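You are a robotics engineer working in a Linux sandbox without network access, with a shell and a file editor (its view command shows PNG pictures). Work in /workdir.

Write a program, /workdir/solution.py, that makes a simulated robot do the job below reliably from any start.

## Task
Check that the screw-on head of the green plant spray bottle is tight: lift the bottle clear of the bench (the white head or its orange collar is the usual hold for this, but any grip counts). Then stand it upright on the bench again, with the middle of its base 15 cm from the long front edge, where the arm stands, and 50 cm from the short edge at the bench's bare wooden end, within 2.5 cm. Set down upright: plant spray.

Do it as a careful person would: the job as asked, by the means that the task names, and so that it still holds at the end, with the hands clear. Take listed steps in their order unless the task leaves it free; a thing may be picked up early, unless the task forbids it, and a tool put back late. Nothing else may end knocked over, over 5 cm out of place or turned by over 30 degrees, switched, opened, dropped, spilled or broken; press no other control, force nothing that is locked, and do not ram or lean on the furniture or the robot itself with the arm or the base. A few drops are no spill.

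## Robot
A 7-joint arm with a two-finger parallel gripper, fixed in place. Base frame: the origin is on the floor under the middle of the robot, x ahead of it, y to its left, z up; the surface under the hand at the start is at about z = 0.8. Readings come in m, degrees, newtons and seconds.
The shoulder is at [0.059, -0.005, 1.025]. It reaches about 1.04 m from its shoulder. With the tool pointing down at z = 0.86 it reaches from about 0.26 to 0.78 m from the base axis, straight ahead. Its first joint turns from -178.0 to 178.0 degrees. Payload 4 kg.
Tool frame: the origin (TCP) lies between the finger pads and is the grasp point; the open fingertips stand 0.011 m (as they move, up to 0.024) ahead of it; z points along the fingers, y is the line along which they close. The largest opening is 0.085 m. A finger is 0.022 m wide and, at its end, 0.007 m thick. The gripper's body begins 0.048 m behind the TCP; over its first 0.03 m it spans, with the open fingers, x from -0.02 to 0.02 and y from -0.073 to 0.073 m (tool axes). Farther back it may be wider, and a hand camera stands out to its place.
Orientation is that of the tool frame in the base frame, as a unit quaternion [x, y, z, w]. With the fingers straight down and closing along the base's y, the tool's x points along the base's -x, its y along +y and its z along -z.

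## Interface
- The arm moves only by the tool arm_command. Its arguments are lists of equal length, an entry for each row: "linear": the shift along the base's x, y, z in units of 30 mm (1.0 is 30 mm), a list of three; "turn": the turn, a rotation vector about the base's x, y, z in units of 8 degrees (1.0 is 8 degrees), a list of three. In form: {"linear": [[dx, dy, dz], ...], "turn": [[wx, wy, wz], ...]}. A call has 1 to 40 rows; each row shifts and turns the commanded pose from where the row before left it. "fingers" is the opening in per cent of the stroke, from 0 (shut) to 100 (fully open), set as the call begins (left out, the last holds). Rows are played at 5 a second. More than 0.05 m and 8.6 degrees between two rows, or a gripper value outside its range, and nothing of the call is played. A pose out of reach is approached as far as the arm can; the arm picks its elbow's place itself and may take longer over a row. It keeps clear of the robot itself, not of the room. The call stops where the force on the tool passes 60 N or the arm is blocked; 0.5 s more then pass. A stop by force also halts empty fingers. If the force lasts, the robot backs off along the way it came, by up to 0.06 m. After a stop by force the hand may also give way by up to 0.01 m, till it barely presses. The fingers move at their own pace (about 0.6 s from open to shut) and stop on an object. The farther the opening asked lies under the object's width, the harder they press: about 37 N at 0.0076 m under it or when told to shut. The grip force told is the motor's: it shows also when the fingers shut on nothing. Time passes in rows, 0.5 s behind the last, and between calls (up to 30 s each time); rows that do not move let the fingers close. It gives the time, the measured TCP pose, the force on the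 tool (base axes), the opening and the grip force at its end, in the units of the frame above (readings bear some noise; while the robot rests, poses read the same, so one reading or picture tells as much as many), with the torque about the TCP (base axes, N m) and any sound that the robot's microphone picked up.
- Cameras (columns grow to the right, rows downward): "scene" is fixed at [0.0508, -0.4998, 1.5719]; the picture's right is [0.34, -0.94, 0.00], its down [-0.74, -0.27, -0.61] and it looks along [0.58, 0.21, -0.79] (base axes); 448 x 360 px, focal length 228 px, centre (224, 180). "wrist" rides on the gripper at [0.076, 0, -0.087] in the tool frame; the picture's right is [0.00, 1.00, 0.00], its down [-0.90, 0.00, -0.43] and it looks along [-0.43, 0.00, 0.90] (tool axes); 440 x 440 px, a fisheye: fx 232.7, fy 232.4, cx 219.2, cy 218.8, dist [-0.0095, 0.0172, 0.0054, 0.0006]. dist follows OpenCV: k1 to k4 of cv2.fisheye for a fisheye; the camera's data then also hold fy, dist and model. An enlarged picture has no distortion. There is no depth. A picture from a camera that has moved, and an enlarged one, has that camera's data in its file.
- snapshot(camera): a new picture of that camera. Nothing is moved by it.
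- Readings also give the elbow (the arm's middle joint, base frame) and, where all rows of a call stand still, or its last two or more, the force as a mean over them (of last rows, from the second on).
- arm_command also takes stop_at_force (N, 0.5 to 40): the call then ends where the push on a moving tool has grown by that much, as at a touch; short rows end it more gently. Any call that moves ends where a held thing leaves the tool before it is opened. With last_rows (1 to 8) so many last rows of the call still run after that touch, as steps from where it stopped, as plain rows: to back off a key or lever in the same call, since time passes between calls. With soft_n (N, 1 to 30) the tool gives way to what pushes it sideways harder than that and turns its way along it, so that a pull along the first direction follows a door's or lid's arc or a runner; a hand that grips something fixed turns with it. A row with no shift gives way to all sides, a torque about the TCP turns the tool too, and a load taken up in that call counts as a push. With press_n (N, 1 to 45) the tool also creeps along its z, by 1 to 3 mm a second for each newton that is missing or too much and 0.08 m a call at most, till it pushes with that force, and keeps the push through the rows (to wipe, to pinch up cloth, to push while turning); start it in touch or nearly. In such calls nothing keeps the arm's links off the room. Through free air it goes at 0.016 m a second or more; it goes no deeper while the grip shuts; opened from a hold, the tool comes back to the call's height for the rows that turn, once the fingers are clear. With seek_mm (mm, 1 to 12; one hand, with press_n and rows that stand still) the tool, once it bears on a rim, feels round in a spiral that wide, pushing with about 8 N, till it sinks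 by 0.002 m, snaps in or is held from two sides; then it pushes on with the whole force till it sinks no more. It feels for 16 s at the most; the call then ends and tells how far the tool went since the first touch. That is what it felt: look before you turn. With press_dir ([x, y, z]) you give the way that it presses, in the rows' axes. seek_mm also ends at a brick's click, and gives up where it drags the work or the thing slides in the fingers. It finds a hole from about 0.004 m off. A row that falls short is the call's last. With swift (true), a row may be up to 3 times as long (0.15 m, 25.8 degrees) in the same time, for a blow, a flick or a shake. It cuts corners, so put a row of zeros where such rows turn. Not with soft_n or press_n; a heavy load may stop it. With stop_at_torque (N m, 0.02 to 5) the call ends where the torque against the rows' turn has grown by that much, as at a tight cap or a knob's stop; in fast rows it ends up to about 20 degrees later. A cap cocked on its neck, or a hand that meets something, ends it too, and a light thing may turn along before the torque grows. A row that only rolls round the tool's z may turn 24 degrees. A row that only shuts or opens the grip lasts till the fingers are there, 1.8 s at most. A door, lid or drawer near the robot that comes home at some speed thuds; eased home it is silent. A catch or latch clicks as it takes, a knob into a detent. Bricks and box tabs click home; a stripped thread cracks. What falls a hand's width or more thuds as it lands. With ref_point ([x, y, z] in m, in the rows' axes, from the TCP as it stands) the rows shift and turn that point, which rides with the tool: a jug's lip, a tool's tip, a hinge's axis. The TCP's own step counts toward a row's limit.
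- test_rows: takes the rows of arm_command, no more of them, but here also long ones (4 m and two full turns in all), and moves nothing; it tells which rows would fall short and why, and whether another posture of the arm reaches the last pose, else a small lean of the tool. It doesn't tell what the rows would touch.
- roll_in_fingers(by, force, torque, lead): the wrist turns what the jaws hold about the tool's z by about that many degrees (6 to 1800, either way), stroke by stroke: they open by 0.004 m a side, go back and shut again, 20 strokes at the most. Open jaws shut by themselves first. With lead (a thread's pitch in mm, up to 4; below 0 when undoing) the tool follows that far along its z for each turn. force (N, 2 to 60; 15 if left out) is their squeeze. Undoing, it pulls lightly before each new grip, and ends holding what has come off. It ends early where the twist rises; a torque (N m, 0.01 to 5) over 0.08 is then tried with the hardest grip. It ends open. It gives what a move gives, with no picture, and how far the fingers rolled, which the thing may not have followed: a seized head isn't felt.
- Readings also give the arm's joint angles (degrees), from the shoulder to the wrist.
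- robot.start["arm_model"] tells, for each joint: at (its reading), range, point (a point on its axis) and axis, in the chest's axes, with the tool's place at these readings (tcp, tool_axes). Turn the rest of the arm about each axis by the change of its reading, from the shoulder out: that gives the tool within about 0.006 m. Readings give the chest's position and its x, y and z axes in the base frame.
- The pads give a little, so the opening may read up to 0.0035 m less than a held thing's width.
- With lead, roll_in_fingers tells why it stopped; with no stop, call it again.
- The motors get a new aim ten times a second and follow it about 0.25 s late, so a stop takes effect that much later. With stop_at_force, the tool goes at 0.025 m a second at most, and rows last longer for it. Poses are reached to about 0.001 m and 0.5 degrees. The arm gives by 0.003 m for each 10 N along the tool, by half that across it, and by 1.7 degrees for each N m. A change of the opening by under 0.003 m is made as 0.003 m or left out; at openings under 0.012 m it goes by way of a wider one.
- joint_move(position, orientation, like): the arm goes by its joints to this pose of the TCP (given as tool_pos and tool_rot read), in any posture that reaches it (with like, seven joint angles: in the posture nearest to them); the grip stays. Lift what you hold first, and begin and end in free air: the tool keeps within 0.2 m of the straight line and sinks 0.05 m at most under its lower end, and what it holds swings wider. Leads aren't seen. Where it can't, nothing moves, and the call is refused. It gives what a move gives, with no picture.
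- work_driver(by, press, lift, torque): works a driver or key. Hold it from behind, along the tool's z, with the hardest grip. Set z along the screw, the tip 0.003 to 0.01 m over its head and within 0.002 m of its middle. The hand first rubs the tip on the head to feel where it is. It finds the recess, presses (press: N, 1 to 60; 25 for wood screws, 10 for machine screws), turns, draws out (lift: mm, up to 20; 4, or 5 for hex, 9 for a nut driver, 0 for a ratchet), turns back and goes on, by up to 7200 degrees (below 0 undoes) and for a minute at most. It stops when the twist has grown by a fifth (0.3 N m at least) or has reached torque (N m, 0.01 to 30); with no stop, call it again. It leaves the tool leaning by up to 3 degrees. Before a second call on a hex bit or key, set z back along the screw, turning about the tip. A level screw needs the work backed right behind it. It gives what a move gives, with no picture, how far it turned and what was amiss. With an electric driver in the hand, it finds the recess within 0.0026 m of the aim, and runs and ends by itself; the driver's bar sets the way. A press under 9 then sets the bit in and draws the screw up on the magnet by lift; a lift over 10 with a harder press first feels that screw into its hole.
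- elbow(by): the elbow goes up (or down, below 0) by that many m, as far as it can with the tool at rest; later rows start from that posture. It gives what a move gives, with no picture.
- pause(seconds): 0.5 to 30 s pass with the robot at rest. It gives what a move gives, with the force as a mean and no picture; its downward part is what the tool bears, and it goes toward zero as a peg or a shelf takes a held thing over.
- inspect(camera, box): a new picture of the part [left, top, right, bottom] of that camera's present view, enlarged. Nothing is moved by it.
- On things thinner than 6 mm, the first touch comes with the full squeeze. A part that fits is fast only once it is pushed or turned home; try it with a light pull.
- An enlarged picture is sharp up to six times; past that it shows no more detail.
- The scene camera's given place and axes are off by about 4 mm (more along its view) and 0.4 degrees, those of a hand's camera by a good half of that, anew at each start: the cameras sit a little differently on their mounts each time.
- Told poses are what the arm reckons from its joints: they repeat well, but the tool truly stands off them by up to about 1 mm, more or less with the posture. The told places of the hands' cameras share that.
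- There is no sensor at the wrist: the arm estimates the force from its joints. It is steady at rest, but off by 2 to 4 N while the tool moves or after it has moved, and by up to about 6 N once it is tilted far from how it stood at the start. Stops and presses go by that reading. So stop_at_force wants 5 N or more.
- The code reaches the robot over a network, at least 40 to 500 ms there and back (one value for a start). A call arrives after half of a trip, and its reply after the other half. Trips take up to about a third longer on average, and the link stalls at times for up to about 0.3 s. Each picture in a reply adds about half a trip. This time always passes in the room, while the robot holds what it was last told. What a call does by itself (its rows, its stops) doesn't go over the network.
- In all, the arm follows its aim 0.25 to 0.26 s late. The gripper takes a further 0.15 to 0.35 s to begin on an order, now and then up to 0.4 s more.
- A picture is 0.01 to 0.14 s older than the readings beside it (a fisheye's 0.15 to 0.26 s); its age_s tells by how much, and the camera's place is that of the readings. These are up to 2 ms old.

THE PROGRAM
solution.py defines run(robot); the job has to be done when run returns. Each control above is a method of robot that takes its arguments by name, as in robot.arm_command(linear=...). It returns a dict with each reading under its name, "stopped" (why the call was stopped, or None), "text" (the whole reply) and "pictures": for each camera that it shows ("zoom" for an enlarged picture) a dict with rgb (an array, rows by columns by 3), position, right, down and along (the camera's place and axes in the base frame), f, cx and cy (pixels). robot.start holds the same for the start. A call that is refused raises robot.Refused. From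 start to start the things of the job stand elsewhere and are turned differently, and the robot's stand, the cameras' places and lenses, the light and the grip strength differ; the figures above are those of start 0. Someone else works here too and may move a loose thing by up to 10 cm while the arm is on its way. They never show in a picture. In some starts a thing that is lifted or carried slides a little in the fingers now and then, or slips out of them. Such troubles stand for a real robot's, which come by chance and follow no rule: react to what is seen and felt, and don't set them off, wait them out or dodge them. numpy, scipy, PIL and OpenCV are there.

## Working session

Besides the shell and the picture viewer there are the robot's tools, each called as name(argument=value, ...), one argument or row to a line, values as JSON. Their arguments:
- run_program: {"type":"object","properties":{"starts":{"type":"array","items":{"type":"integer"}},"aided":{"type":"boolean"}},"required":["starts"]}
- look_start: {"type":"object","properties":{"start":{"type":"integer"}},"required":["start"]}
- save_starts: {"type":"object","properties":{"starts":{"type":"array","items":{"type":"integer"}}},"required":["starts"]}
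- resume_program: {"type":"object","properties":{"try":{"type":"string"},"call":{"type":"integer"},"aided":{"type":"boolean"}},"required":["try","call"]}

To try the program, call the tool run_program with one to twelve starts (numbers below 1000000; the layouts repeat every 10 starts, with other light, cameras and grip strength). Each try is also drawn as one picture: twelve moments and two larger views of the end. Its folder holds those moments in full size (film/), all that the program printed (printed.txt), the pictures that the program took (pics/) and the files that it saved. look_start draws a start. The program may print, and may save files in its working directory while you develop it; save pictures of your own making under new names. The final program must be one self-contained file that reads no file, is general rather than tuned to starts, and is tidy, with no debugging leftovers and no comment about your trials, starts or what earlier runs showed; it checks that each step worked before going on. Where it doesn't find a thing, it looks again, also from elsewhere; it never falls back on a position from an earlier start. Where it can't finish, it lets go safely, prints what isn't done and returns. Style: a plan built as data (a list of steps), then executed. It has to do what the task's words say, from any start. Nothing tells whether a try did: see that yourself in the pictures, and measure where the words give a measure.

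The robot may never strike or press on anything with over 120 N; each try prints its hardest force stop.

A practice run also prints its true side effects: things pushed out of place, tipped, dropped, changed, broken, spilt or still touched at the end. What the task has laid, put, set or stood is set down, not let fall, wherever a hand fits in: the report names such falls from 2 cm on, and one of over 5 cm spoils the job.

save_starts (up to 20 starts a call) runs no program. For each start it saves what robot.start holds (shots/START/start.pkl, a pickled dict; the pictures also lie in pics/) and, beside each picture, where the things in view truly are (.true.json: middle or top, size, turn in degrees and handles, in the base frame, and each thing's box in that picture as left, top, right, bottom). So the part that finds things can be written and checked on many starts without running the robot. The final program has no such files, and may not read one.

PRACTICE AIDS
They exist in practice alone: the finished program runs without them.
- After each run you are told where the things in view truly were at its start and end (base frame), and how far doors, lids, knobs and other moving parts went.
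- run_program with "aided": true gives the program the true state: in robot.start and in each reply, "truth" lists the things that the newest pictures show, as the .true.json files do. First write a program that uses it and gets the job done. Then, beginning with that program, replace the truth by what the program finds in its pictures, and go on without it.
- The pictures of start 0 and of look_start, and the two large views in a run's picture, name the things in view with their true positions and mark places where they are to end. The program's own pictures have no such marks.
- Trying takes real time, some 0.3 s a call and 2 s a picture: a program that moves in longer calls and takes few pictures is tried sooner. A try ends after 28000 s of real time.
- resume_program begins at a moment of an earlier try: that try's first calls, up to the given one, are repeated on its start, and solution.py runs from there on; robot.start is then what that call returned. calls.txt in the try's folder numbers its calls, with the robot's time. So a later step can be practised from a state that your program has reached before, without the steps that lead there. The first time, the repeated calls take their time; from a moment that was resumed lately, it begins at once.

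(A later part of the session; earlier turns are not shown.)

run_program(
  starts=[1,4,14],
  aided=true,
)

```text
start 1: the program ran to its end; ended at 58 s after 30 calls; force stops 0; side effects: none; picture: runs/008_start1/film.png
truly, at the start (base frame, m): plant spray middle [0.549, -0.254, 0.912], turned -90.0 degrees; plant spray trigger middle [0.549, -0.223, 0.98], turned to -0.0 degrees (shut 0.0, open 20.0)
truly, at the end (base frame, m): plant spray middle [0.617, 0.259, 0.912], turned -70.0 degrees; plant spray trigger middle [0.607, 0.287, 0.98], turned to -0.0 degrees (shut 0.0, open 20.0); flat-nose pliers middle [0.602, 0.393, 0.807], turned -90.0 degrees; pliers handle middle [0.635, 0.402, 0.806], turned to 14.0 degrees (shut 0.0, open 14.0); front clamp screw middle [0.758, 0.41, 0.823], turned to 0.0 degrees (shut 0.0, open 1440.0); front clamp jaw middle [0.81, 0.41, 0.821], slid to 0.0 (shut 0.0, open 0.012); blue mini drawer middle [0.998, 0.156, 0.938], slid to -0.0 (shut 0.0, open 0.088); mini drawer tower middle [0.998, 0.162, 0.919], turned -90.0 degrees; red mini drawer middle [0.998, 0.156, 0.996], slid to 0.0 (shut 0.0, open 0.088); green mini drawer middle [0.998, 0.156, 0.88], slid to -0.0 (shut 0.0, open 0.088); pink mini drawer middle [0.998, 0.156, 0.822], slid to -0.0 (shut 0.0, open 0.088)
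truly, parts that move: plant spray trigger turns from 0 (shut) to 20 (open) degrees: -0 at the start, -0 to -0 on the way, -0 at the end; pliers handle turns from 0 (shut) to 14 (open) degrees: 14 at the start, 14 to 14 on the way, 14 at the end; front clamp screw turns from 0 (shut) to 1440 (open) degrees: 0 at the start, 0 to 0 on the way, 0 at the end; red mini drawer slides from 0 (shut) to 88 (open) mm: 0 at the start, 0 to 0 on the way, 0 at the end; blue mini drawer slides from 0 (shut) to 88 (open) mm: -0 at the start, -0 to -0 on the way, -0 at the end; green mini drawer slides from 0 (shut) to 88 (open) mm: -0 at the start, -0 to -0 on the way, -0 at the end; front clamp jaw slides from 0 (shut) to 12 (open) mm: 0 at the start, 0 to 0 on the way, 0 at the end; pink mini drawer slides from 0 (shut) to 88 (open) mm: -0 at the start, -0 to -0 on the way, -0 at the end

start 4: the program ran to its end; ended at 54 s after 30 calls; force stops 0; side effects: none; picture: runs/008_start4/film.png
truly, at the start (base frame, m): plant spray middle [0.632, -0.292, 0.912], turned -90.0 degrees; bench front top [0.595, -0.34, 0.8], turned -90.0 degrees; plant spray trigger middle [0.632, -0.261, 0.98], turned to -0.0 degrees (shut 0.0, open 20.0)
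truly, at the end (base frame, m): plant spray middle [0.617, 0.21, 0.912], turned -18.0 degrees; bench front top [0.595, -0.34, 0.8], turned -90.0 degrees; plant spray trigger middle [0.588, 0.219, 0.98], turned to -0.0 degrees (shut 0.0, open 20.0); flat-nose pliers middle [0.602, 0.352, 0.807], turned -90.0 degrees; pliers handle middle [0.635, 0.361, 0.806], turned to 14.0 degrees (shut 0.0, open 14.0); front clamp screw middle [0.758, 0.36, 0.823], turned to 0.0 degrees (shut 0.0, open 1440.0); front clamp jaw middle [0.81, 0.36, 0.821], slid to 0.0 (shut 0.0, open 0.012); blue mini drawer middle [0.998, 0.106, 0.938], slid to -0.0 (shut 0.0, open 0.088); mini drawer tower middle [0.998, 0.112, 0.919], turned -90.0 degrees; red mini drawer middle [0.998, 0.106, 0.996], slid to 0.0 (shut 0.0, open 0.088); green mini drawer middle [0.998, 0.106, 0.88], slid to -0.0 (shut 0.0, open 0.088); pink mini drawer middle [0.998, 0.106, 0.822], slid to -0.0 (shut 0.0, open 0.088)
truly, parts that move: plant spray trigger turns from 0 (shut) to 20 (open) degrees: -0 at the start, -0 to -0 on the way, -0 at the end; red mini drawer slides from 0 (shut) to 88 (open) mm: 0 at the start, 0 to 0 on the way, 0 at the end; pliers handle turns from 0 (shut) to 14 (open) degrees: 14 at the start, 14 to 14 on the way, 14 at the end; blue mini drawer slides from 0 (shut) to 88 (open) mm: -0 at the start, -0 to -0 on the way, -0 at the end; front clamp screw turns from 0 (shut) to 1440 (open) degrees: 0 at the start, 0 to 0 on the way, 0 at the end; green mini drawer slides from 0 (shut) to 88 (open) mm: -0 at the start, -0 to -0 on the way, -0 at the end; front clamp jaw slides from 0 (shut) to 12 (open) mm: 0 at the start, 0 to 0 on the way, 0 at the end; pink mini drawer slides from 0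 (shut) to 88 (open) mm: -0 at the start, -0 to -0 on the way, -0 at the end

start 14: the program ran to its end; ended at 56 s after 30 calls; force stops 0; side effects: none; picture: runs/008_start14/film.png
truly, at the start (base frame, m): plant spray middle [0.632, -0.292, 0.912], turned -90.0 degrees; bench front top [0.595, -0.34, 0.8], turned -90.0 degrees; plant spray trigger middle [0.632, -0.261, 0.98], turned to -0.0 degrees (shut 0.0, open 20.0)
truly, at the end (base frame, m): plant spray middle [0.612, 0.202, 0.912], turned -34.0 degrees; bench front top [0.595, -0.34, 0.8], turned -90.0 degrees; plant spray trigger middle [0.587, 0.219, 0.98], turned to -0.0 degrees (shut 0.0, open 20.0); flat-nose pliers middle [0.602, 0.352, 0.807], turned -90.0 degrees; pliers handle middle [0.635, 0.361, 0.806], turned to 14.0 degrees (shut 0.0, open 14.0); front clamp screw middle [0.758, 0.36, 0.823], turned to 0.0 degrees (shut 0.0, open 1440.0); front clamp jaw middle [0.81, 0.36, 0.821], slid to 0.0 (shut 0.0, open 0.012); blue mini drawer middle [0.998, 0.106, 0.938], slid to -0.0 (shut 0.0, open 0.088); mini drawer tower middle [0.998, 0.112, 0.919], turned -90.0 degrees; red mini drawer middle [0.998, 0.106, 0.996], slid to 0.0 (shut 0.0, open 0.088); green mini drawer middle [0.998, 0.106, 0.88], slid to -0.0 (shut 0.0, open 0.088); pink mini drawer middle [0.998, 0.106, 0.822], slid to -0.0 (shut 0.0, open 0.088)
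truly, parts that move: plant spray trigger turns from 0 (shut) to 20 (open) degrees: -0 at the start, -0 to -0 on the way, -0 at the end; red mini drawer slides from 0 (shut) to 88 (open) mm: 0 at the start, 0 to 0 on the way, 0 at the end; pliers handle turns from 0 (shut) to 14 (open) degrees: 14 at the start, 14 to 14 on the way, 14 at the end; blue mini drawer slides from 0 (shut) to 88 (open) mm: -0 at the start, -0 to -0 on the way, -0 at the end; front clamp screw turns from 0 (shut) to 1440 (open) degrees: 0 at the start, 0 to 0 on the way, 0 at the end; green mini drawer slides from 0 (shut) to 88 (open) mm: -0 at the start, -0 to -0 on the way, -0 at the end; front clamp jaw slides from 0 (shut) to 12 (open) mm: 0 at the start, 0 to 0 on the way, 0 at the end; pink mini drawer slides from 0 (shut) to 88 (open) mm: -0 at the start, -0 to -0 on the way, -0 at the end
```

```bash
cd /workdir; for s in 1 4 14; do echo $s; grep -E "look (back0.008|closed|lifted|carry|down|after)|^(close|down|carry)" runs/008_start$s/out.txt | cut -c1-130; done
```

```text
1
   look back0.008 ([0.549, -0.254, 0.912], -90.0, 0, [0.8, 1.025]) -0.0
close 34.6 [0.5432, -0.2683, 0.9502] F [-2.29, 1.36, -0.04] w 0.0281 35.1 q [-66, 64, -7, 82, 108, -95, -34] ez 1.2079 None {}
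   look closed ([0.55, -0.254, 0.913], -90.0, 0, [0.8, 1.025]) -0.0
   look lifted ([0.55, -0.254, 0.983], -90.0, 0, [0.87, 1.095]) -0.0
carry [ 0.568 -0.098  0.99 ] 41.6 [0.5687, -0.0972, 0.9896] F [-2.96, 0.53, -6.06] w 0.0281 34.9 q [-54, 55, -12, 98, 106, -87, -2
   look carry ([0.572, -0.082, 0.952], -80.0, 1, [0.839, 1.065]) -0.0
carry [0.592 0.073 0.99 ] 44.6 [0.5917, 0.0727, 0.9901] F [-3.5, 0.09, -6.07] w 0.0281 34.5 q [-40, 54, -18, 106, 99, -78, -23] ez
   look carry ([0.593, 0.088, 0.953], -70.0, 1, [0.84, 1.066]) -0.0
carry [0.617 0.243 0.99 ] 47.5 [0.6161, 0.2434, 0.9905] F [-3.32, 0.25, -5.51] w 0.0281 34.3 q [-23, 55, -27, 110, 79, -64, -12] e
   look carry ([0.618, 0.259, 0.953], -70.0, 0, [0.84, 1.066]) -0.0
down [0.617 0.243 0.945] 51.7 [0.6168, 0.2434, 0.95] F [-3.2, 1.6, -3.0] w 0.0281 34.1 q [-22, 61, -26, 108, 79, -66, -8] ez 1.230
   look down ([0.619, 0.259, 0.913], -70.0, 1, [0.8, 1.025]) -0.0
   look after ([0.617, 0.259, 0.912], -70.0, 0, [0.8, 1.025]) -0.0
4
   look back0.008 ([0.632, -0.292, 0.912], -90.0, 0, [0.8, 1.025]) -0.0
close 30.4 [0.624, -0.3002, 0.9502] F [-2.26, -0.17, -2.65] w 0.0281 42.3 q [-53, 56, -5, 116, 51, -82, -4] ez 1.259 None {}
   look closed ([0.632, -0.292, 0.912], -90.0, 0, [0.8, 1.025]) -0.0
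   look lifted ([0.632, -0.292, 0.982], -90.0, 0, [0.869, 1.094]) -0.0
carry [ 0.622 -0.136  0.99 ] 37.7 [0.6208, -0.1357, 0.9897] F [-1.91, -0.02, -7.45] w 0.0281 41.8 q [-50, 52, -7, 111, 80, -82, -1
   look carry ([0.623, -0.124, 0.952], -58.0, 0, [0.84, 1.065]) -0.0
carry [0.619 0.028 0.99 ] 40.7 [0.6189, 0.0276, 0.9896] F [-2.2, -0.08, -5.94] w 0.0281 42.0 q [-37, 56, -11, 96, 100, -85, -30] e
   look carry ([0.618, 0.044, 0.95], -16.0, 0, [0.837, 1.062]) -0.0
carry [0.617 0.193 0.99 ] 43.8 [0.6163, 0.1928, 0.99] F [-2.57, -0.25, -6.55] w 0.0281 41.3 q [-24, 54, -18, 108, 83, -73, -17] ez
   look carry ([0.614, 0.209, 0.95], -16.0, 0, [0.838, 1.063]) -0.0
down [0.617 0.193 0.945] 47.9 [0.6176, 0.1931, 0.9521] F [-0.9, 0.1, -5.1] w 0.0281 42.2 q [-23, 59, -17, 107, 83, -73, -12] ez 1.
   look down ([0.616, 0.21, 0.912], -16.0, 0, [0.8, 1.025]) -0.0
   look after ([0.617, 0.21, 0.912], -18.0, 0, [0.8, 1.025]) -0.0
14
   look back0.008 ([0.632, -0.292, 0.912], -90.0, 0, [0.8, 1.025]) -0.0
close 31.6 [0.6238, -0.3, 0.9502] F [-0.43, 0.84, 1.5] w 0.0281 43.3 q [-53, 56, -4, 116, 51, -82, -4] ez 1.2599 None {}
   look closed ([0.632, -0.291, 0.912], -90.0, 0, [0.8, 1.025]) -0.0
   look lifted ([0.632, -0.291, 0.98], -90.0, 0, [0.868, 1.092]) -0.0
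carry [ 0.622 -0.136  0.99 ] 39.2 [0.6209, -0.1365, 0.9895] F [-1.02, 2.3, -4.35] w 0.0281 44.2 q [-50, 52, -6, 111, 80, -82, -17]
   look carry ([0.623, -0.125, 0.95], -58.0, 0, [0.837, 1.062]) -0.0
carry [0.619 0.028 0.99 ] 42.3 [0.6196, 0.0281, 0.991] F [-0.05, 5.04, -2.73] w 0.0277 43.8 q [-37, 56, -11, 95, 100, -86, -30] ez
   look carry ([0.615, 0.037, 0.951], -34.0, 0, [0.839, 1.064]) -0.0
carry [0.617 0.193 0.99 ] 45.5 [0.6166, 0.1929, 0.9898] F [-0.71, 3.0, -2.51] w 0.0277 43.8 q [-24, 54, -17, 108, 83, -73, -17] ez
   look carry ([0.612, 0.202, 0.95], -34.0, 0, [0.837, 1.062]) -0.0
down [0.617 0.193 0.945] 49.5 [0.6171, 0.1938, 0.9522] F [-0.3, 2.4, -0.6] w 0.0277 43.8 q [-23, 59, -17, 107, 83, -74, -13] ez 1.
   look down ([0.612, 0.203, 0.912], -34.0, 0, [0.8, 1.025]) -0.0
   look after ([0.612, 0.202, 0.912], -34.0, 0, [0.8, 1.025]) -0.0
```

```bash
cd /workdir; cat > dev/prof.py <<'EOF'
import pickle,numpy as np,cv2
L=pickle.load(open('runs/005_start0/log.pkl','rb'))
z=[e for e in L if 'zoom' in e['pictures']]
w=[e for e in L if 'wrist' in e['pictures']][0]['pictures']['wrist']
def proj(p,X):
    d=X-p['position'];x,y,zz=d@p['right'],d@p['down'],d@p['along']
    if 'dist' in p:
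        r=np.hypot(x,y);t=np.arctan2(r,zz);k=p['dist'];s=t*(1+k[0]*t**2+k[1]*t**4+k[2]*t**6+k[3]*t**8)/r
        return p['cx']+p['f']*x*s,p['cy']+p['fy']*y*s
    return p['cx']+p['f']*x/zz,p['cy']+p['f']*y/zz
ys=np.arange(-0.07,0.08,0.00025);zs=np.arange(0.24,-0.01,-0.00025)
Y,Z=np.meshgrid(ys,zs);X=np.stack([Y*0+0.586,Y-0.370,Z+0.8],-1)
out=[]
for p in [z[0]['pictures']['zoom'],w]:
    u,v=proj(p,X);im=cv2.remap(p['rgb'][:,:,::-1].copy(),u.astype('f4'),v.astype('f4'),cv2.INTER_CUBIC)
    for k in range(0,25):
        r=int(round((0.24-k*0.01)/0.00025));im[min(r,999),::4]=(255,0,0);cv2.putText(im,str(k*10),(0,r),0,0.4,(0,0,255))
    for k in range(-6,8):
        c=int(round((0.07+k*0.01)/0.00025));im[::4,c]=(255,0,0);cv2.putText(im,str(k*10),(c,12),0,0.4,(0,0,255))
    out.append(im)
cv2.imwrite('mine/a.png',np.hstack(out))
EOF
python3 dev/prof.py
```

```text
(no output)
```

View /workdir/mine/a.png

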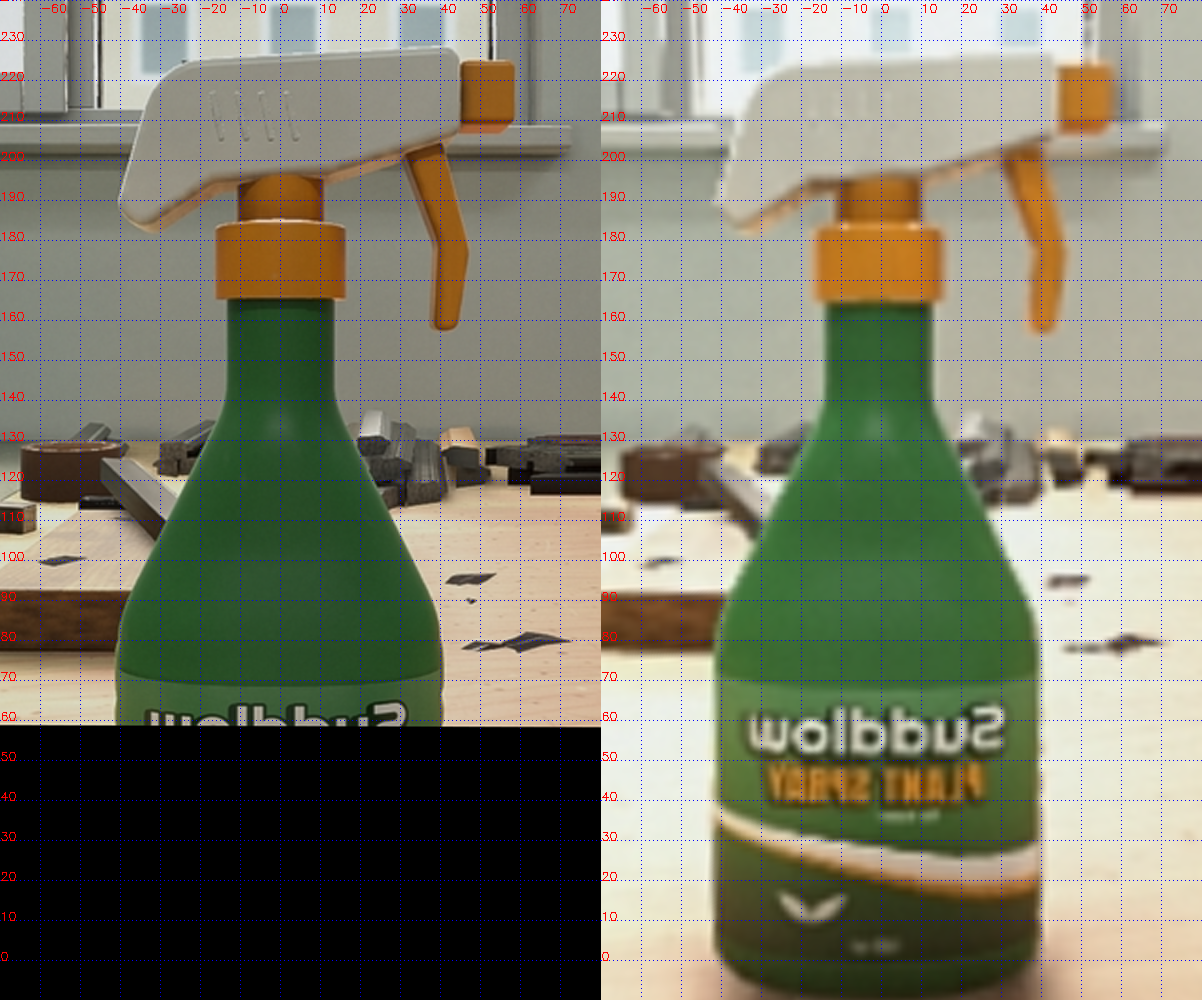

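```bash
cd /workdir; cat > dev/vis.py <<'EOF'
import cv2
import numpy as np
from scipy.optimize import minimize
from scipy.spatial.transform import Rotation as Rot

BENCH_Z = 0.8
GREEN, ORANGE, WHITE = 1, 2, 3


def rings(*levels):
    """Corners of a stack of ovals, each (height, half length, half width) in mm."""
    t = np.linspace(0, 2 * np.pi, 20, endpoint=False)
    return np.vstack([np.c_[a * np.cos(t), b * np.sin(t), np.full_like(t, z)] for z, a, b in levels]) / 1000


def slab(half_width, *outline):
    """Corners of a flat part with the given (forward, height) outline in mm."""
    return np.array([(x, y, z) for x, z in outline for y in (-half_width, half_width)]) / 1000


PARTS = [
    (GREEN, 0.060, rings((0, 38, 24), (5, 40.5, 26), (78, 40.5, 26), (88, 38.5, 25), (100, 32.5, 22.5), (120, 22, 17.5))),
    (GREEN, 0.130, rings((120, 22, 17.5), (139, 13.6, 13.6))),
    (GREEN, 0.152, rings((139, 13.4, 13.4), (164, 13.4, 13.4))),
    (ORANGE, 0.173, rings((164, 16.2, 16.2), (182, 16.2, 16.2))),
    (ORANGE, 0.173, slab(5, (37.5, 158), (44, 158), (46.5, 176), (39, 177))),
    (ORANGE, 0.189, rings((182, 10.6, 10.6), (195, 10.6, 10.6))),
    (ORANGE, 0.189, slab(5, (39, 177), (46.5, 176), (40, 203), (31, 201))),
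    (WHITE, 0.189, slab(11, (-40, 188), (-37, 183), (-32, 182), (-17, 194), (-38, 194))),
    (WHITE, 0.210, slab(11, (-38, 194), (10, 195), (43, 205), (43, 225), (-22, 222), (-31, 216))),
    (ORANGE, 0.210, slab(8, (43.5, 207), (57, 207), (57, 223), (43.5, 223))),
]
CORNERS = np.vstack([part[2] for part in PARTS])
SPLITS = np.cumsum([len(part[2]) for part in PARTS])[:-1]
PART_PLACES = np.array([(part[2][:, 0].mean(), part[1]) for part in PARTS])


def project(pic, points):
    d = np.asarray(points) - pic["position"]
    x, y, z = d @ pic["right"], d @ pic["down"], d @ pic["along"]
    if "dist" in pic:
        r = np.maximum(np.hypot(x, y), 1e-9)
        t = np.arctan2(r, z)
        scale = t * np.polyval([*pic["dist"][::-1], 1.0], t * t) / r
    else:
        scale = 1 / np.maximum(z, 1e-3)
    return np.stack([pic["cx"] + pic["f"] * x * scale, pic["cy"] + pic.get("fy", pic["f"]) * y * scale], -1)


def draw(pic, base, turn):
    labels = np.zeros(pic["rgb"].shape[:2], np.uint8)
    pixels = np.clip(project(pic, CORNERS @ turn.T + base), -2000, 2000)
    parts = np.split(np.round(pixels * 16).astype(np.int32), SPLITS)
    eye = (pic["position"] - base) @ turn
    gaps = np.abs(PART_PLACES - eye[[0, 2]])
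    for i in np.lexsort((-gaps[:, 0], -gaps[:, 1])):
        cv2.fillConvexPoly(labels, cv2.convexHull(parts[i]), PARTS[i][0], shift=4)
    return labels
EOF
cat > dev/data.py <<'EOF'
import glob,pickle,numpy as np
from scipy.spatial.transform import Rotation as Rot
def entries(pat='00[678]_*'):
    for r in sorted(glob.glob('/workdir/runs/'+pat)):
        try: L=pickle.load(open(r+'/log.pkl','rb'))
        except Exception: continue
        for e in L:
            e['run']=r.split('/')[-1]; yield e
def true_pose(e):
    b=e['truth'].get('plant spray')
    if not b: return None
    R=Rot.from_euler('z',b['yaw']+180,degrees=True).as_matrix()
    return np.array(b['centre'])-R@[0.008,0,0.1125],R,b['tilt']
EOF
cat > dev/stats.py <<'EOF'
import sys;sys.path.insert(0,'/workdir/dev')
from vis import *;from data import *
ims=[]
for e in entries('00[67]_*'):
    if e['tag'] not in('back0.1','back0.12','centre'): continue
    p=e['pic'];t,R,_=true_pose(e);lab=draw(p,t,R)
    hsv=cv2.cvtColor(p['rgb'].astype('f4')/255,cv2.COLOR_RGB2HSV)
    s=''
    k=np.ones((3,3),np.uint8)
    ring=(cv2.dilate((lab>0).astype('u1'),k,iterations=14)>0)&~(cv2.dilate((lab>0).astype('u1'),k,iterations=3)>0)&(hsv[...,2]>0.45)
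    for n,m in (('G',cv2.erode((lab==1).astype('u1'),k,iterations=2)>0),('O',cv2.erode((lab==2).astype('u1'),k,iterations=1)>0),('bg',ring)):
        if m.sum(): s+=f' {n} '+' '.join('/'.join(f'{v:.0f}' for v in np.percentile(hsv[m][:,c]*(1,100,100)[c],[10,50,90])) for c in range(3)).ljust(32)
    print(e['run'][4:].ljust(8),e['tag'][:6],s)
    if e['tag']!='centre' and len(ims)<10:
        im=cv2.resize(p['rgb'][100:380,140:300,::-1].copy(),None,fx=2.4,fy=2.4,interpolation=cv2.INTER_CUBIC);l=cv2.resize(lab[100:380,140:300],None,fx=2.4,fy=2.4,interpolation=cv2.INTER_NEAREST)
        im[(cv2.morphologyEx(l,cv2.MORPH_GRADIENT,np.ones((2,2),np.uint8))>0)]=(255,0,255);ims.append(im)
cv2.imwrite('mine/a.png',np.vstack([np.hstack(ims[:5]),np.hstack(ims[5:10])]))
EOF
python3 dev/stats.py
```

```text
start0   centre  G 68/96/104 42/52/55 39/43/52      O 31/32/41 44/71/84 61/81/95       bg 27/42/62 16/25/37 81/93/94      
start0   back0.  G 60/108/117 42/54/56 26/31/39     O 29/32/34 66/89/92 38/53/59       bg 24/26/60 10/38/41 51/73/78      
start2   centre  O 31/36/38 53/73/78 96/98/100      bg 23/26/33 24/30/33 77/95/100     
start2   back0.  G 86/126/129 33/51/56 36/43/50     O 30/34/36 73/84/88 46/71/80       bg 22/26/165 5/32/36 59/76/89      
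start6   centre  G 32/88/94 44/56/59 38/41/62       O 24/28/29 62/84/94 72/84/93       bg 19/21/22 48/50/52 86/93/96      
start6   back0.  G 40/96/104 48/56/59 33/38/45      O 24/27/29 80/92/95 47/72/87       bg 10/21/31 26/51/77 56/75/93      
start1   centre  G 78/105/112 41/52/55 34/36/40     O 31/33/35 48/76/81 62/80/87       bg 23/25/27 34/36/39 71/81/86      
start1   back0.  G 62/116/120 42/52/55 27/31/38     O 29/32/33 77/88/93 36/55/63       bg 22/24/55 11/38/42 51/67/78      
start10  centre  G 66/102/111 39/53/55 35/41/50     O 31/32/33 61/77/86 70/78/94       bg 25/30/41 34/37/41 76/87/91      
start10  back0.  G 58/110/117 42/52/54 36/44/50     O 29/32/33 81/88/91 45/73/85       bg 24/26/47 15/39/55 64/81/95      
start12  centre  O 28/33/34 49/77/83 63/95/98       bg 23/25/26 41/43/45 80/90/95      
start13  centre  G 46/92/101 35/49/52 47/50/67      O 31/34/42 50/67/81 76/90/100      bg 27/37/46 20/26/36 95/100/100    
start13  back0.  G 44/104/112 39/51/55 30/35/47     O 29/32/33 68/86/91 60/71/78       bg 26/32/56 8/30/39 60/80/100      
start14  centre  G 42/94/104 40/52/56 35/38/54      O 28/31/34 54/79/86 65/75/93       bg 23/25/27 39/41/44 78/89/94      
start14  back0.  G 40/102/109 39/53/58 27/34/44     O 27/31/32 65/88/94 61/75/80       bg 23/25/38 18/34/42 60/78/98      
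start15  centre  G 37/86/92 41/54/56 44/47/69       O 28/31/37 49/77/91 77/91/100      bg 23/27/35 33/39/45 94/100/100    
start15  back0.  G 39/96/106 46/55/59 35/42/59      O 27/30/31 76/89/92 67/87/95       bg 11/25/41 22/45/75 60/84/100     
start3   centre  G 58/105/113 32/47/50 38/45/55     O 30/33/36 58/72/82 65/79/88       bg 20/22/25 27/30/33 77/84/88      
start3   back0.  G 47/113/121 32/47/52 30/37/46     O 28/33/34 52/86/90 64/75/84       bg 19/22/60 4/27/35 58/76/90       
start4   centre  G 41/91/100 42/55/57 37/43/59      O 29/31/34 60/77/89 72/83/93       bg 24/26/28 38/41/45 82/89/92      
start4   back0.  G 40/99/106 45/55/62 23/34/41      O 28/32/33 74/91/96 64/79/84       bg 24/28/36 21/35/47 56/76/89      
start5   centre  G 38/83/89 40/52/53 47/50/73       O 29/31/55 39/77/91 77/93/100      bg 24/37/58 20/30/41 98/100/100    
start5   back0.  G 42/97/107 45/53/56 41/46/65      O 27/31/32 67/88/91 71/89/100      bg 12/25/49 17/40/73 58/86/100     
start7   centre  G 40/92/100 35/50/53 44/51/64      O 28/31/33 59/75/84 66/81/95       bg 22/34/47 19/30/37 85/100/100    
start7   back0.  G 42/104/114 40/50/53 38/42/60     O 26/32/33 66/85/88 63/79/86       bg 7/28/96 5/35/66 59/80/100       
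start8   centre  G 47/95/102 38/52/54 35/37/51      O 29/31/34 54/75/87 53/72/88       bg 25/27/28 37/39/41 73/85/88      
start8   back0.  G 41/102/109 40/52/56 25/29/40     O 28/31/32 70/88/92 47/58/64       bg 25/30/42 14/34/42 56/73/88      
start9   centre  G 82/104/115 46/52/56 41/44/47     O 30/33/36 27/71/80 75/89/95       bg 25/29/64 15/36/41 47/91/94      
start9   back0.  G 78/116/120 38/50/53 37/45/51     O 27/32/34 22/85/90 51/77/92       bg 24/31/51 13/36/47 57/94/100     
```

View /workdir/mine/a.png

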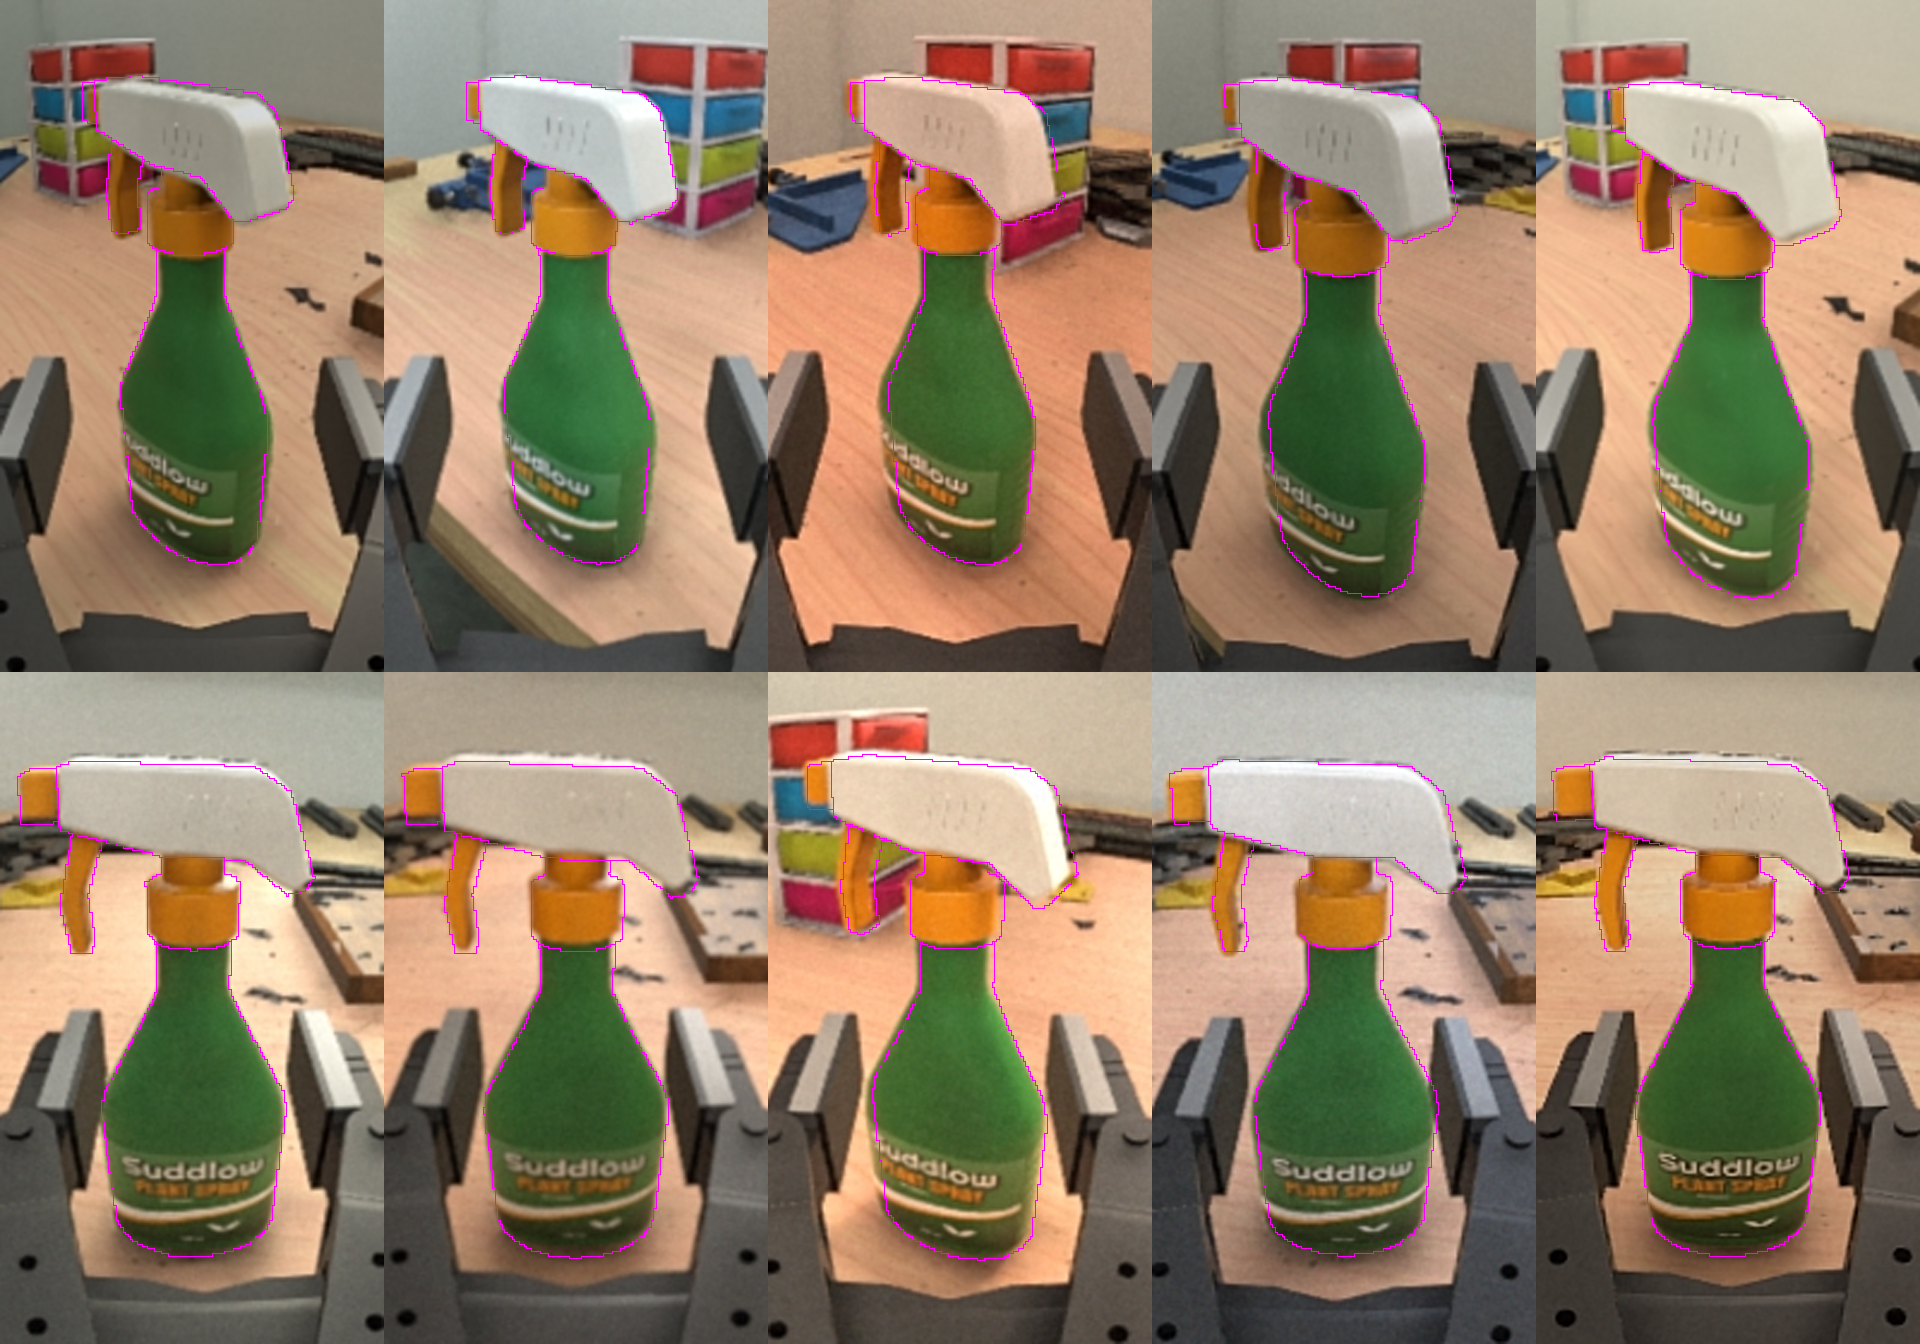

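```bash
cd /workdir; cat >> dev/vis.py <<'EOF'


def ramp(value, low, high):
    return np.clip((value - low) / (high - low), 0, 1)


def rays(pic, pixels):
    x = (pixels[..., 0] - pic["cx"]) / pic["f"]
    y = (pixels[..., 1] - pic["cy"]) / pic.get("fy", pic["f"])
    z = np.ones_like(x)
    if "dist" in pic:
        r = t = np.maximum(np.hypot(x, y), 1e-9)
        for _ in range(6):
            t = r / np.polyval([*pic["dist"][::-1], 1.0], t * t)
        x, y, z = x * np.sin(t) / r, y * np.sin(t) / r, np.cos(t)
    return np.stack([x, y, z], -1) @ np.array([pic["right"], pic["down"], pic["along"]])


def balanced(pic):
    rgb = pic["rgb"].astype(np.float32) / 255
    if "dist" in pic:
        palm = np.median(cv2.blur(rgb[395:425, 205:235], (5, 5)).reshape(-1, 3), 0) + 0.02
        rgb = rgb * np.clip(palm.mean() / palm, 0.85, 1.18)
    return cv2.GaussianBlur(rgb.astype(np.float32), (0, 0), 0.6)


class View:
    def __init__(self, pic):
        self.pic = pic
        hue, sat, val = cv2.split(cv2.cvtColor(balanced(pic), cv2.COLOR_RGB2HSV))
        self.green = ramp(hue, 42, 62) * ramp(hue, 175, 155) * ramp(sat, 0.18, 0.34) * ramp(val, 0.9, 0.75) * ramp(val, 0.05, 0.1)
        self.orange = ramp(hue, 16, 23) * ramp(hue, 52, 44) * ramp(sat, 0.48, 0.68) * ramp(val, 0.12, 0.22)
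        self.seen = np.ones_like(hue)
        if "dist" in pic:
            self.seen[245:] = np.maximum(ramp(sat, 0.12, 0.24), ramp(val, 0.6, 0.8))[245:] * ramp(val, 0.08, 0.14)[245:]
        size = 9
        filled = cv2.morphologyEx(self.green, cv2.MORPH_CLOSE, cv2.getStructuringElement(cv2.MORPH_ELLIPSE, (size, size)))
        self.evidence = {GREEN: np.maximum((filled - 0.5) * self.seen, filled - 0.5), ORANGE: 2 * (self.orange - 0.5) * self.seen}

    def score(self, base, turn):
        labels = draw(self.pic, base, turn)
        x, y, w, h = cv2.boundingRect(labels)
        box = np.s_[y:y + h, x:x + w]
        return sum(float(values[box][labels[box] == colour].sum()) for colour, values in self.evidence.items())

    def match(self, base, turn):
        labels = draw(self.pic, base, turn)
        out = []
        for colour, values in self.evidence.items():
            v = values[labels == colour]
            out.append(float(v.clip(0).sum() / max(np.abs(v).sum(), 5)))
        return out

    def fit(self, base, turn, free, step=0.004, calls=400):
        sizes = np.array([step] * 3 + [10 * step, 10 * step, 30 * step])[free]

        def pose(x):
            change = np.zeros(6)
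            change[free] = x * sizes
            spin = Rot.from_rotvec(change[3:]).as_matrix() @ turn
            return base + change[:3] + (turn - spin)[:, 2] * 0.15, spin

        n = len(free)
        best = minimize(lambda x: -self.score(*pose(x)), np.zeros(n), method="Nelder-Mead",
                        options=dict(initial_simplex=np.vstack([np.zeros(n), np.eye(n)]), maxfev=calls, xatol=0.04, fatol=1e9))
        return (*pose(best.x), -best.fun)

    def blobs(self):
        mask = (self.evidence[GREEN] > 0.25).astype(np.uint8)
        count, _, stats, middles = cv2.connectedComponentsWithStats(mask)
        found = []
        for i in np.argsort(-stats[1:, 4]) + 1:
            ray = rays(self.pic, middles[i])
            if ray[2] > -0.15: continue
            spot = self.pic["position"] + ray * (BENCH_Z + 0.07 - self.pic["position"][2]) / ray[2]
            area = stats[i, 4] * (np.linalg.norm(spot - self.pic["position"]) / self.pic["f"]) ** 2
            if 0.0005 < area < 0.025 and np.hypot(*spot[:2]) < 1.1:
                found.append(spot)
        return found[:5]

    def standing(self):
        best = None
        for spot in self.blobs():
            base = np.r_[spot[:2], BENCH_Z]
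            fits = [self.fit(base, Rot.from_euler("z", yaw, degrees=True).as_matrix(), [0, 1, 5], 0.01, 40) for yaw in range(0, 360, 45)]
            fits = [self.fit(b, t, [0, 1, 5]) for b, t, _ in sorted(fits, key=lambda f: -f[2])[:3]]
            b, t, s = max(fits, key=lambda f: f[2])
            m = self.match(b, t)
            if best is None or min(m) > min(best[2]): best = b, t, m
        return best
EOF
cat > dev/ev.py <<'EOF'
import sys,time;sys.path.insert(0,'/workdir/dev')
from vis import *;from data import *
import collections
yaw=lambda R:np.degrees(np.arctan2(R[1,0],R[0,0]))
res=collections.defaultdict(list)
for e in entries('00[78]_*'):
    if e['tag'] not in('centre','hover','back0.1','back0.05'): continue
    t0=time.time();v=View(e['pic']);t,R,_=true_pose(e);b=v.standing()
    if b is None: res[e['tag']].append(f"{e['run']} none");continue
    T=Rot.from_quat(e['state']['tool_rot']).as_matrix()
    a=T[:,2]*[1,1,0];a/=np.linalg.norm(a);l=np.array([-a[1],a[0],0]);M=np.array([a,l,[0,0,1]])
    s=f"{e['run']:12s} n={len(v.blobs())} {np.round(M@(b[0]-t)*1000,1)[:2]} {(yaw(b[1])-yaw(R)+180)%360-180:.0f} m={np.round(b[2],2)} t={time.time()-t0:.1f}"
    if e['tag'].startswith('back'):
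        c=v.fit(b[0],b[1],[0,1,2,5]); s+=f"  | {np.round(M@(c[0]-t)*1000,1)} {(yaw(c[1])-yaw(R)+180)%360-180:.0f}"
        c=v.fit(c[0],c[1],[0,1,2,3,4,5]); s+=f"  | {np.round(M@(c[0]+c[1][:,2]*.15-t-[0,0,.15])*1000,1)} tilt {np.degrees(np.arccos(c[1][2,2])):.1f}"
    res[e['tag']].append(s)
for k,v in res.items(): print(k);print('\n'.join(v))
EOF
python3 dev/ev.py
```

```text
centre
007_start1   n=3 [-2.3  0.7] 1 m=[0.9  0.78] t=0.2
007_start10  n=3 [2.2 1.6] 4 m=[0.88 0.78] t=0.2
007_start12  n=2 [20.3  8.8] 26 m=[0.17 0.5 ] t=0.2
007_start13  n=3 [2.3 2.8] 6 m=[0.79 0.52] t=0.2
007_start14  n=2 [3.3 3.2] 3 m=[0.8  0.83] t=0.2
007_start15  n=3 [2.4 3.2] 1 m=[0.78 0.56] t=0.2
007_start3   n=3 [-0.3  1.4] -0 m=[0.8  0.82] t=0.2
007_start4   n=3 [3.  2.2] 2 m=[0.85 0.82] t=0.2
007_start5   n=2 [-2.5  0.7] -5 m=[0.74 0.49] t=0.1
007_start7   n=3 [-0.7  1.7] -4 m=[0.76 0.51] t=0.2
007_start8   n=3 [-0.4  3.1] 2 m=[0.81 0.67] t=0.2
007_start9   n=3 [-1.7  4.4] 0 m=[0.89 0.56] t=0.2
008_start1   n=3 [-2.3  0.7] 1 m=[0.9  0.78] t=0.2
008_start14  n=2 [3.3 3.2] 3 m=[0.8  0.83] t=0.1
008_start4   n=3 [4.3 3.4] 5 m=[0.86 0.81] t=0.2
hover
007_start1   n=2 [-4.   2.3] -0 m=[0.88 0.84] t=0.2
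007_start10  n=2 [1.  0.5] -1 m=[0.85 0.82] t=0.1
007_start13  n=2 [0.7 0.6] -3 m=[0.81 0.79] t=0.1
007_start14  n=3 [3.  0.3] 0 m=[0.8  0.81] t=0.2
007_start15  n=2 [0.6 1.1] -0 m=[0.77 0.82] t=0.1
007_start3   n=2 [-0.7  1.5] 0 m=[0.82 0.86] t=0.1
007_start4   n=2 [ 3.  -1.2] -0 m=[0.92 0.87] t=0.1
007_start5   n=2 [-3.9 -0.9] -3 m=[0.76 0.65] t=0.1
007_start7   n=3 [-0.1  0.9] -2 m=[0.77 0.78] t=0.2
007_start8   n=2 [-2.1 -0.4] -3 m=[0.84 0.8 ] t=0.2
007_start9   n=2 [-2.8  2. ] -1 m=[0.97 0.73] t=0.1
008_start1   n=2 [-4.   2.3] 0 m=[0.88 0.82] t=0.2
008_start14  n=3 [3.  0.3] 0 m=[0.8  0.81] t=0.2
008_start4   n=2 [ 2.9 -0.6] 0 m=[0.92 0.87] t=0.1
back0.1
007_start1   n=1 [-3.1  0.8] 1 m=[0.97 0.93] t=0.1  | [-1.9  0.9 -0. ] 1  | [-1.4  0.9 -0.2] tilt 0.5
007_start10  n=2 [0.4 0.2] 0 m=[0.96 0.94] t=0.2  | [ 1.3  0.1 -0.3] 0  | [ 2.2 -0.1 -0.5] tilt 0.6
007_start13  n=2 [0.2 0.1] 0 m=[0.94 0.86] t=0.2  | [ 2.5  0.2 -0.8] -1  | [ 3.   0.2 -1.1] tilt 0.4
007_start14  n=2 [3.5 1.1] -1 m=[0.92 0.88] t=0.2  | [ 4.5  1.  -0.1] 1  | [4.2 0.9 0.1] tilt 0.5
007_start15  n=2 [1.9 1.2] 1 m=[0.96 0.94] t=0.2  | [ 2.7  1.2 -0.1] 2  | [ 2.9  1.2 -0. ] tilt 0.3
007_start3   n=2 [-1.8  1.1] 2 m=[0.93 0.88] t=0.2  | [ 1.8  1.6 -1.8] 0  | [ 2.4  1.7 -1.8] tilt 0.5
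007_start4   n=2 [ 2.4 -0.2] 2 m=[0.97 0.9 ] t=0.2  | [ 3.8 -0.2 -0.3] 1  | [ 5.3 -0.2 -0.6] tilt 0.6
007_start5   n=2 [-6.7 -1.5] -1 m=[0.93 0.88] t=0.2  | [-0.3 -1.3 -2.9] 1  | [ 0.3 -1.3 -3.1] tilt 0.3
007_start7   n=2 [0.5 1.6] 1 m=[0.9  0.92] t=0.2  | [ 4.1  1.4 -1.1] 2  | [ 4.   1.4 -1. ] tilt 0.1
007_start8   n=2 [-3.3 -1. ] -2 m=[0.93 0.86] t=0.2  | [-0.7 -0.7 -1.1] -2  | [ 0.  -0.7 -1.5] tilt 0.5
007_start9   n=1 [-6.2  2.5] -2 m=[0.97 0.86] t=0.1  | [-4.4  2.  -1.6] -1  | [-2.7  2.2 -1.7] tilt 0.8
008_start1   n=1 [-3.2  0.6] 1 m=[0.97 0.94] t=0.1  | [-2.7  0.7  0.3] 1  | [-2.   0.7 -0.1] tilt 0.6
008_start14  n=2 [3.6 1. ] 1 m=[0.93 0.89] t=0.2  | [3.6 1.  0.5] 1  | [4.8 0.9 0.3] tilt 0.4
008_start4   n=2 [ 2.9 -0.3] 2 m=[0.98 0.89] t=0.2  | [ 4.3 -0.  -0.2] 2  | [ 4.7 -0.1 -0.3] tilt 0.5
back0.05
007_start1   n=1 [-2.9  0.5] 1 m=[0.95 0.96] t=0.1  | [-1.9  0.5 -0. ] 1  | [-1.1  0.5 -0.2] tilt 0.8
007_start10  n=2 [-1.  -0.4] 0 m=[0.95 0.93] t=0.2  | [ 0.2 -0.1 -0.5] 1  | [ 1.1 -0.4 -0.4] tilt 1.2
007_start13  n=2 [-0.1 -0.4] -2 m=[0.93 0.87] t=0.2  | [ 1.8 -0.2 -0.8] -1  | [ 1.9 -0.2 -1.1] tilt 0.6
007_start14  n=2 [2.1 0.1] 1 m=[0.93 0.89] t=0.2  | [2.1 0.1 0.5] 1  | [2.8 0.4 0.1] tilt 0.5
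007_start15  n=2 [1.1 1.7] 1 m=[0.92 0.93] t=0.2  | [ 2.5  1.7 -0.4] 2  | [ 3.   1.7 -0.5] tilt 0.4
007_start3   n=2 [-2.3  0.9] 0 m=[0.9  0.87] t=0.2  | [ 0.5  1.5 -1.4] 1  | [ 0.8  1.4 -1.8] tilt 0.9
007_start4   n=2 [ 1.8 -0.4] 0 m=[0.95 0.91] t=0.2  | [ 2.9 -0.4 -0.1] 2  | [ 3.1 -0.3 -0.5] tilt 0.9
007_start5   n=2 [-6.6 -1.1] -3 m=[0.89 0.88] t=0.2  | [-1.3 -1.2 -2.9] 1  | [-0.6 -1.3 -3.3] tilt 0.2
007_start7   n=2 [0.1 1.6] 0 m=[0.9  0.91] t=0.2  | [ 2.2  1.3 -0.8] 2  | [ 2.6  1.3 -1. ] tilt 0.8
007_start8   n=2 [-4.  -0.9] -1 m=[0.9  0.87] t=0.2  | [-2.2 -0.7 -0.5] -0  | [-1.7 -0.5 -1.1] tilt 0.9
007_start9   n=1 [-5.6  2. ] -2 m=[0.98 0.88] t=0.1  | [-3.7  1.8 -2. ] -1  | [-2.8  1.8 -1.6] tilt 0.6
008_start1   n=1 [-2.5  0.5] 1 m=[0.95 0.96] t=0.1  | [-2.5  0.5  0.5] 1  | [-1.6  0.4  0.3] tilt 0.9
008_start14  n=2 [1.9 0.7] -1 m=[0.91 0.89] t=0.2  | [2.7 0.6 0.3] -0  | [2.7 0.5 0.2] tilt 0.3
008_start4   n=2 [ 1.4 -0.4] 0 m=[0.95 0.91] t=0.2  | [ 2.9 -0.4 -0.4] 2  | [ 3.1 -0.5 -0.6] tilt 0.5
```

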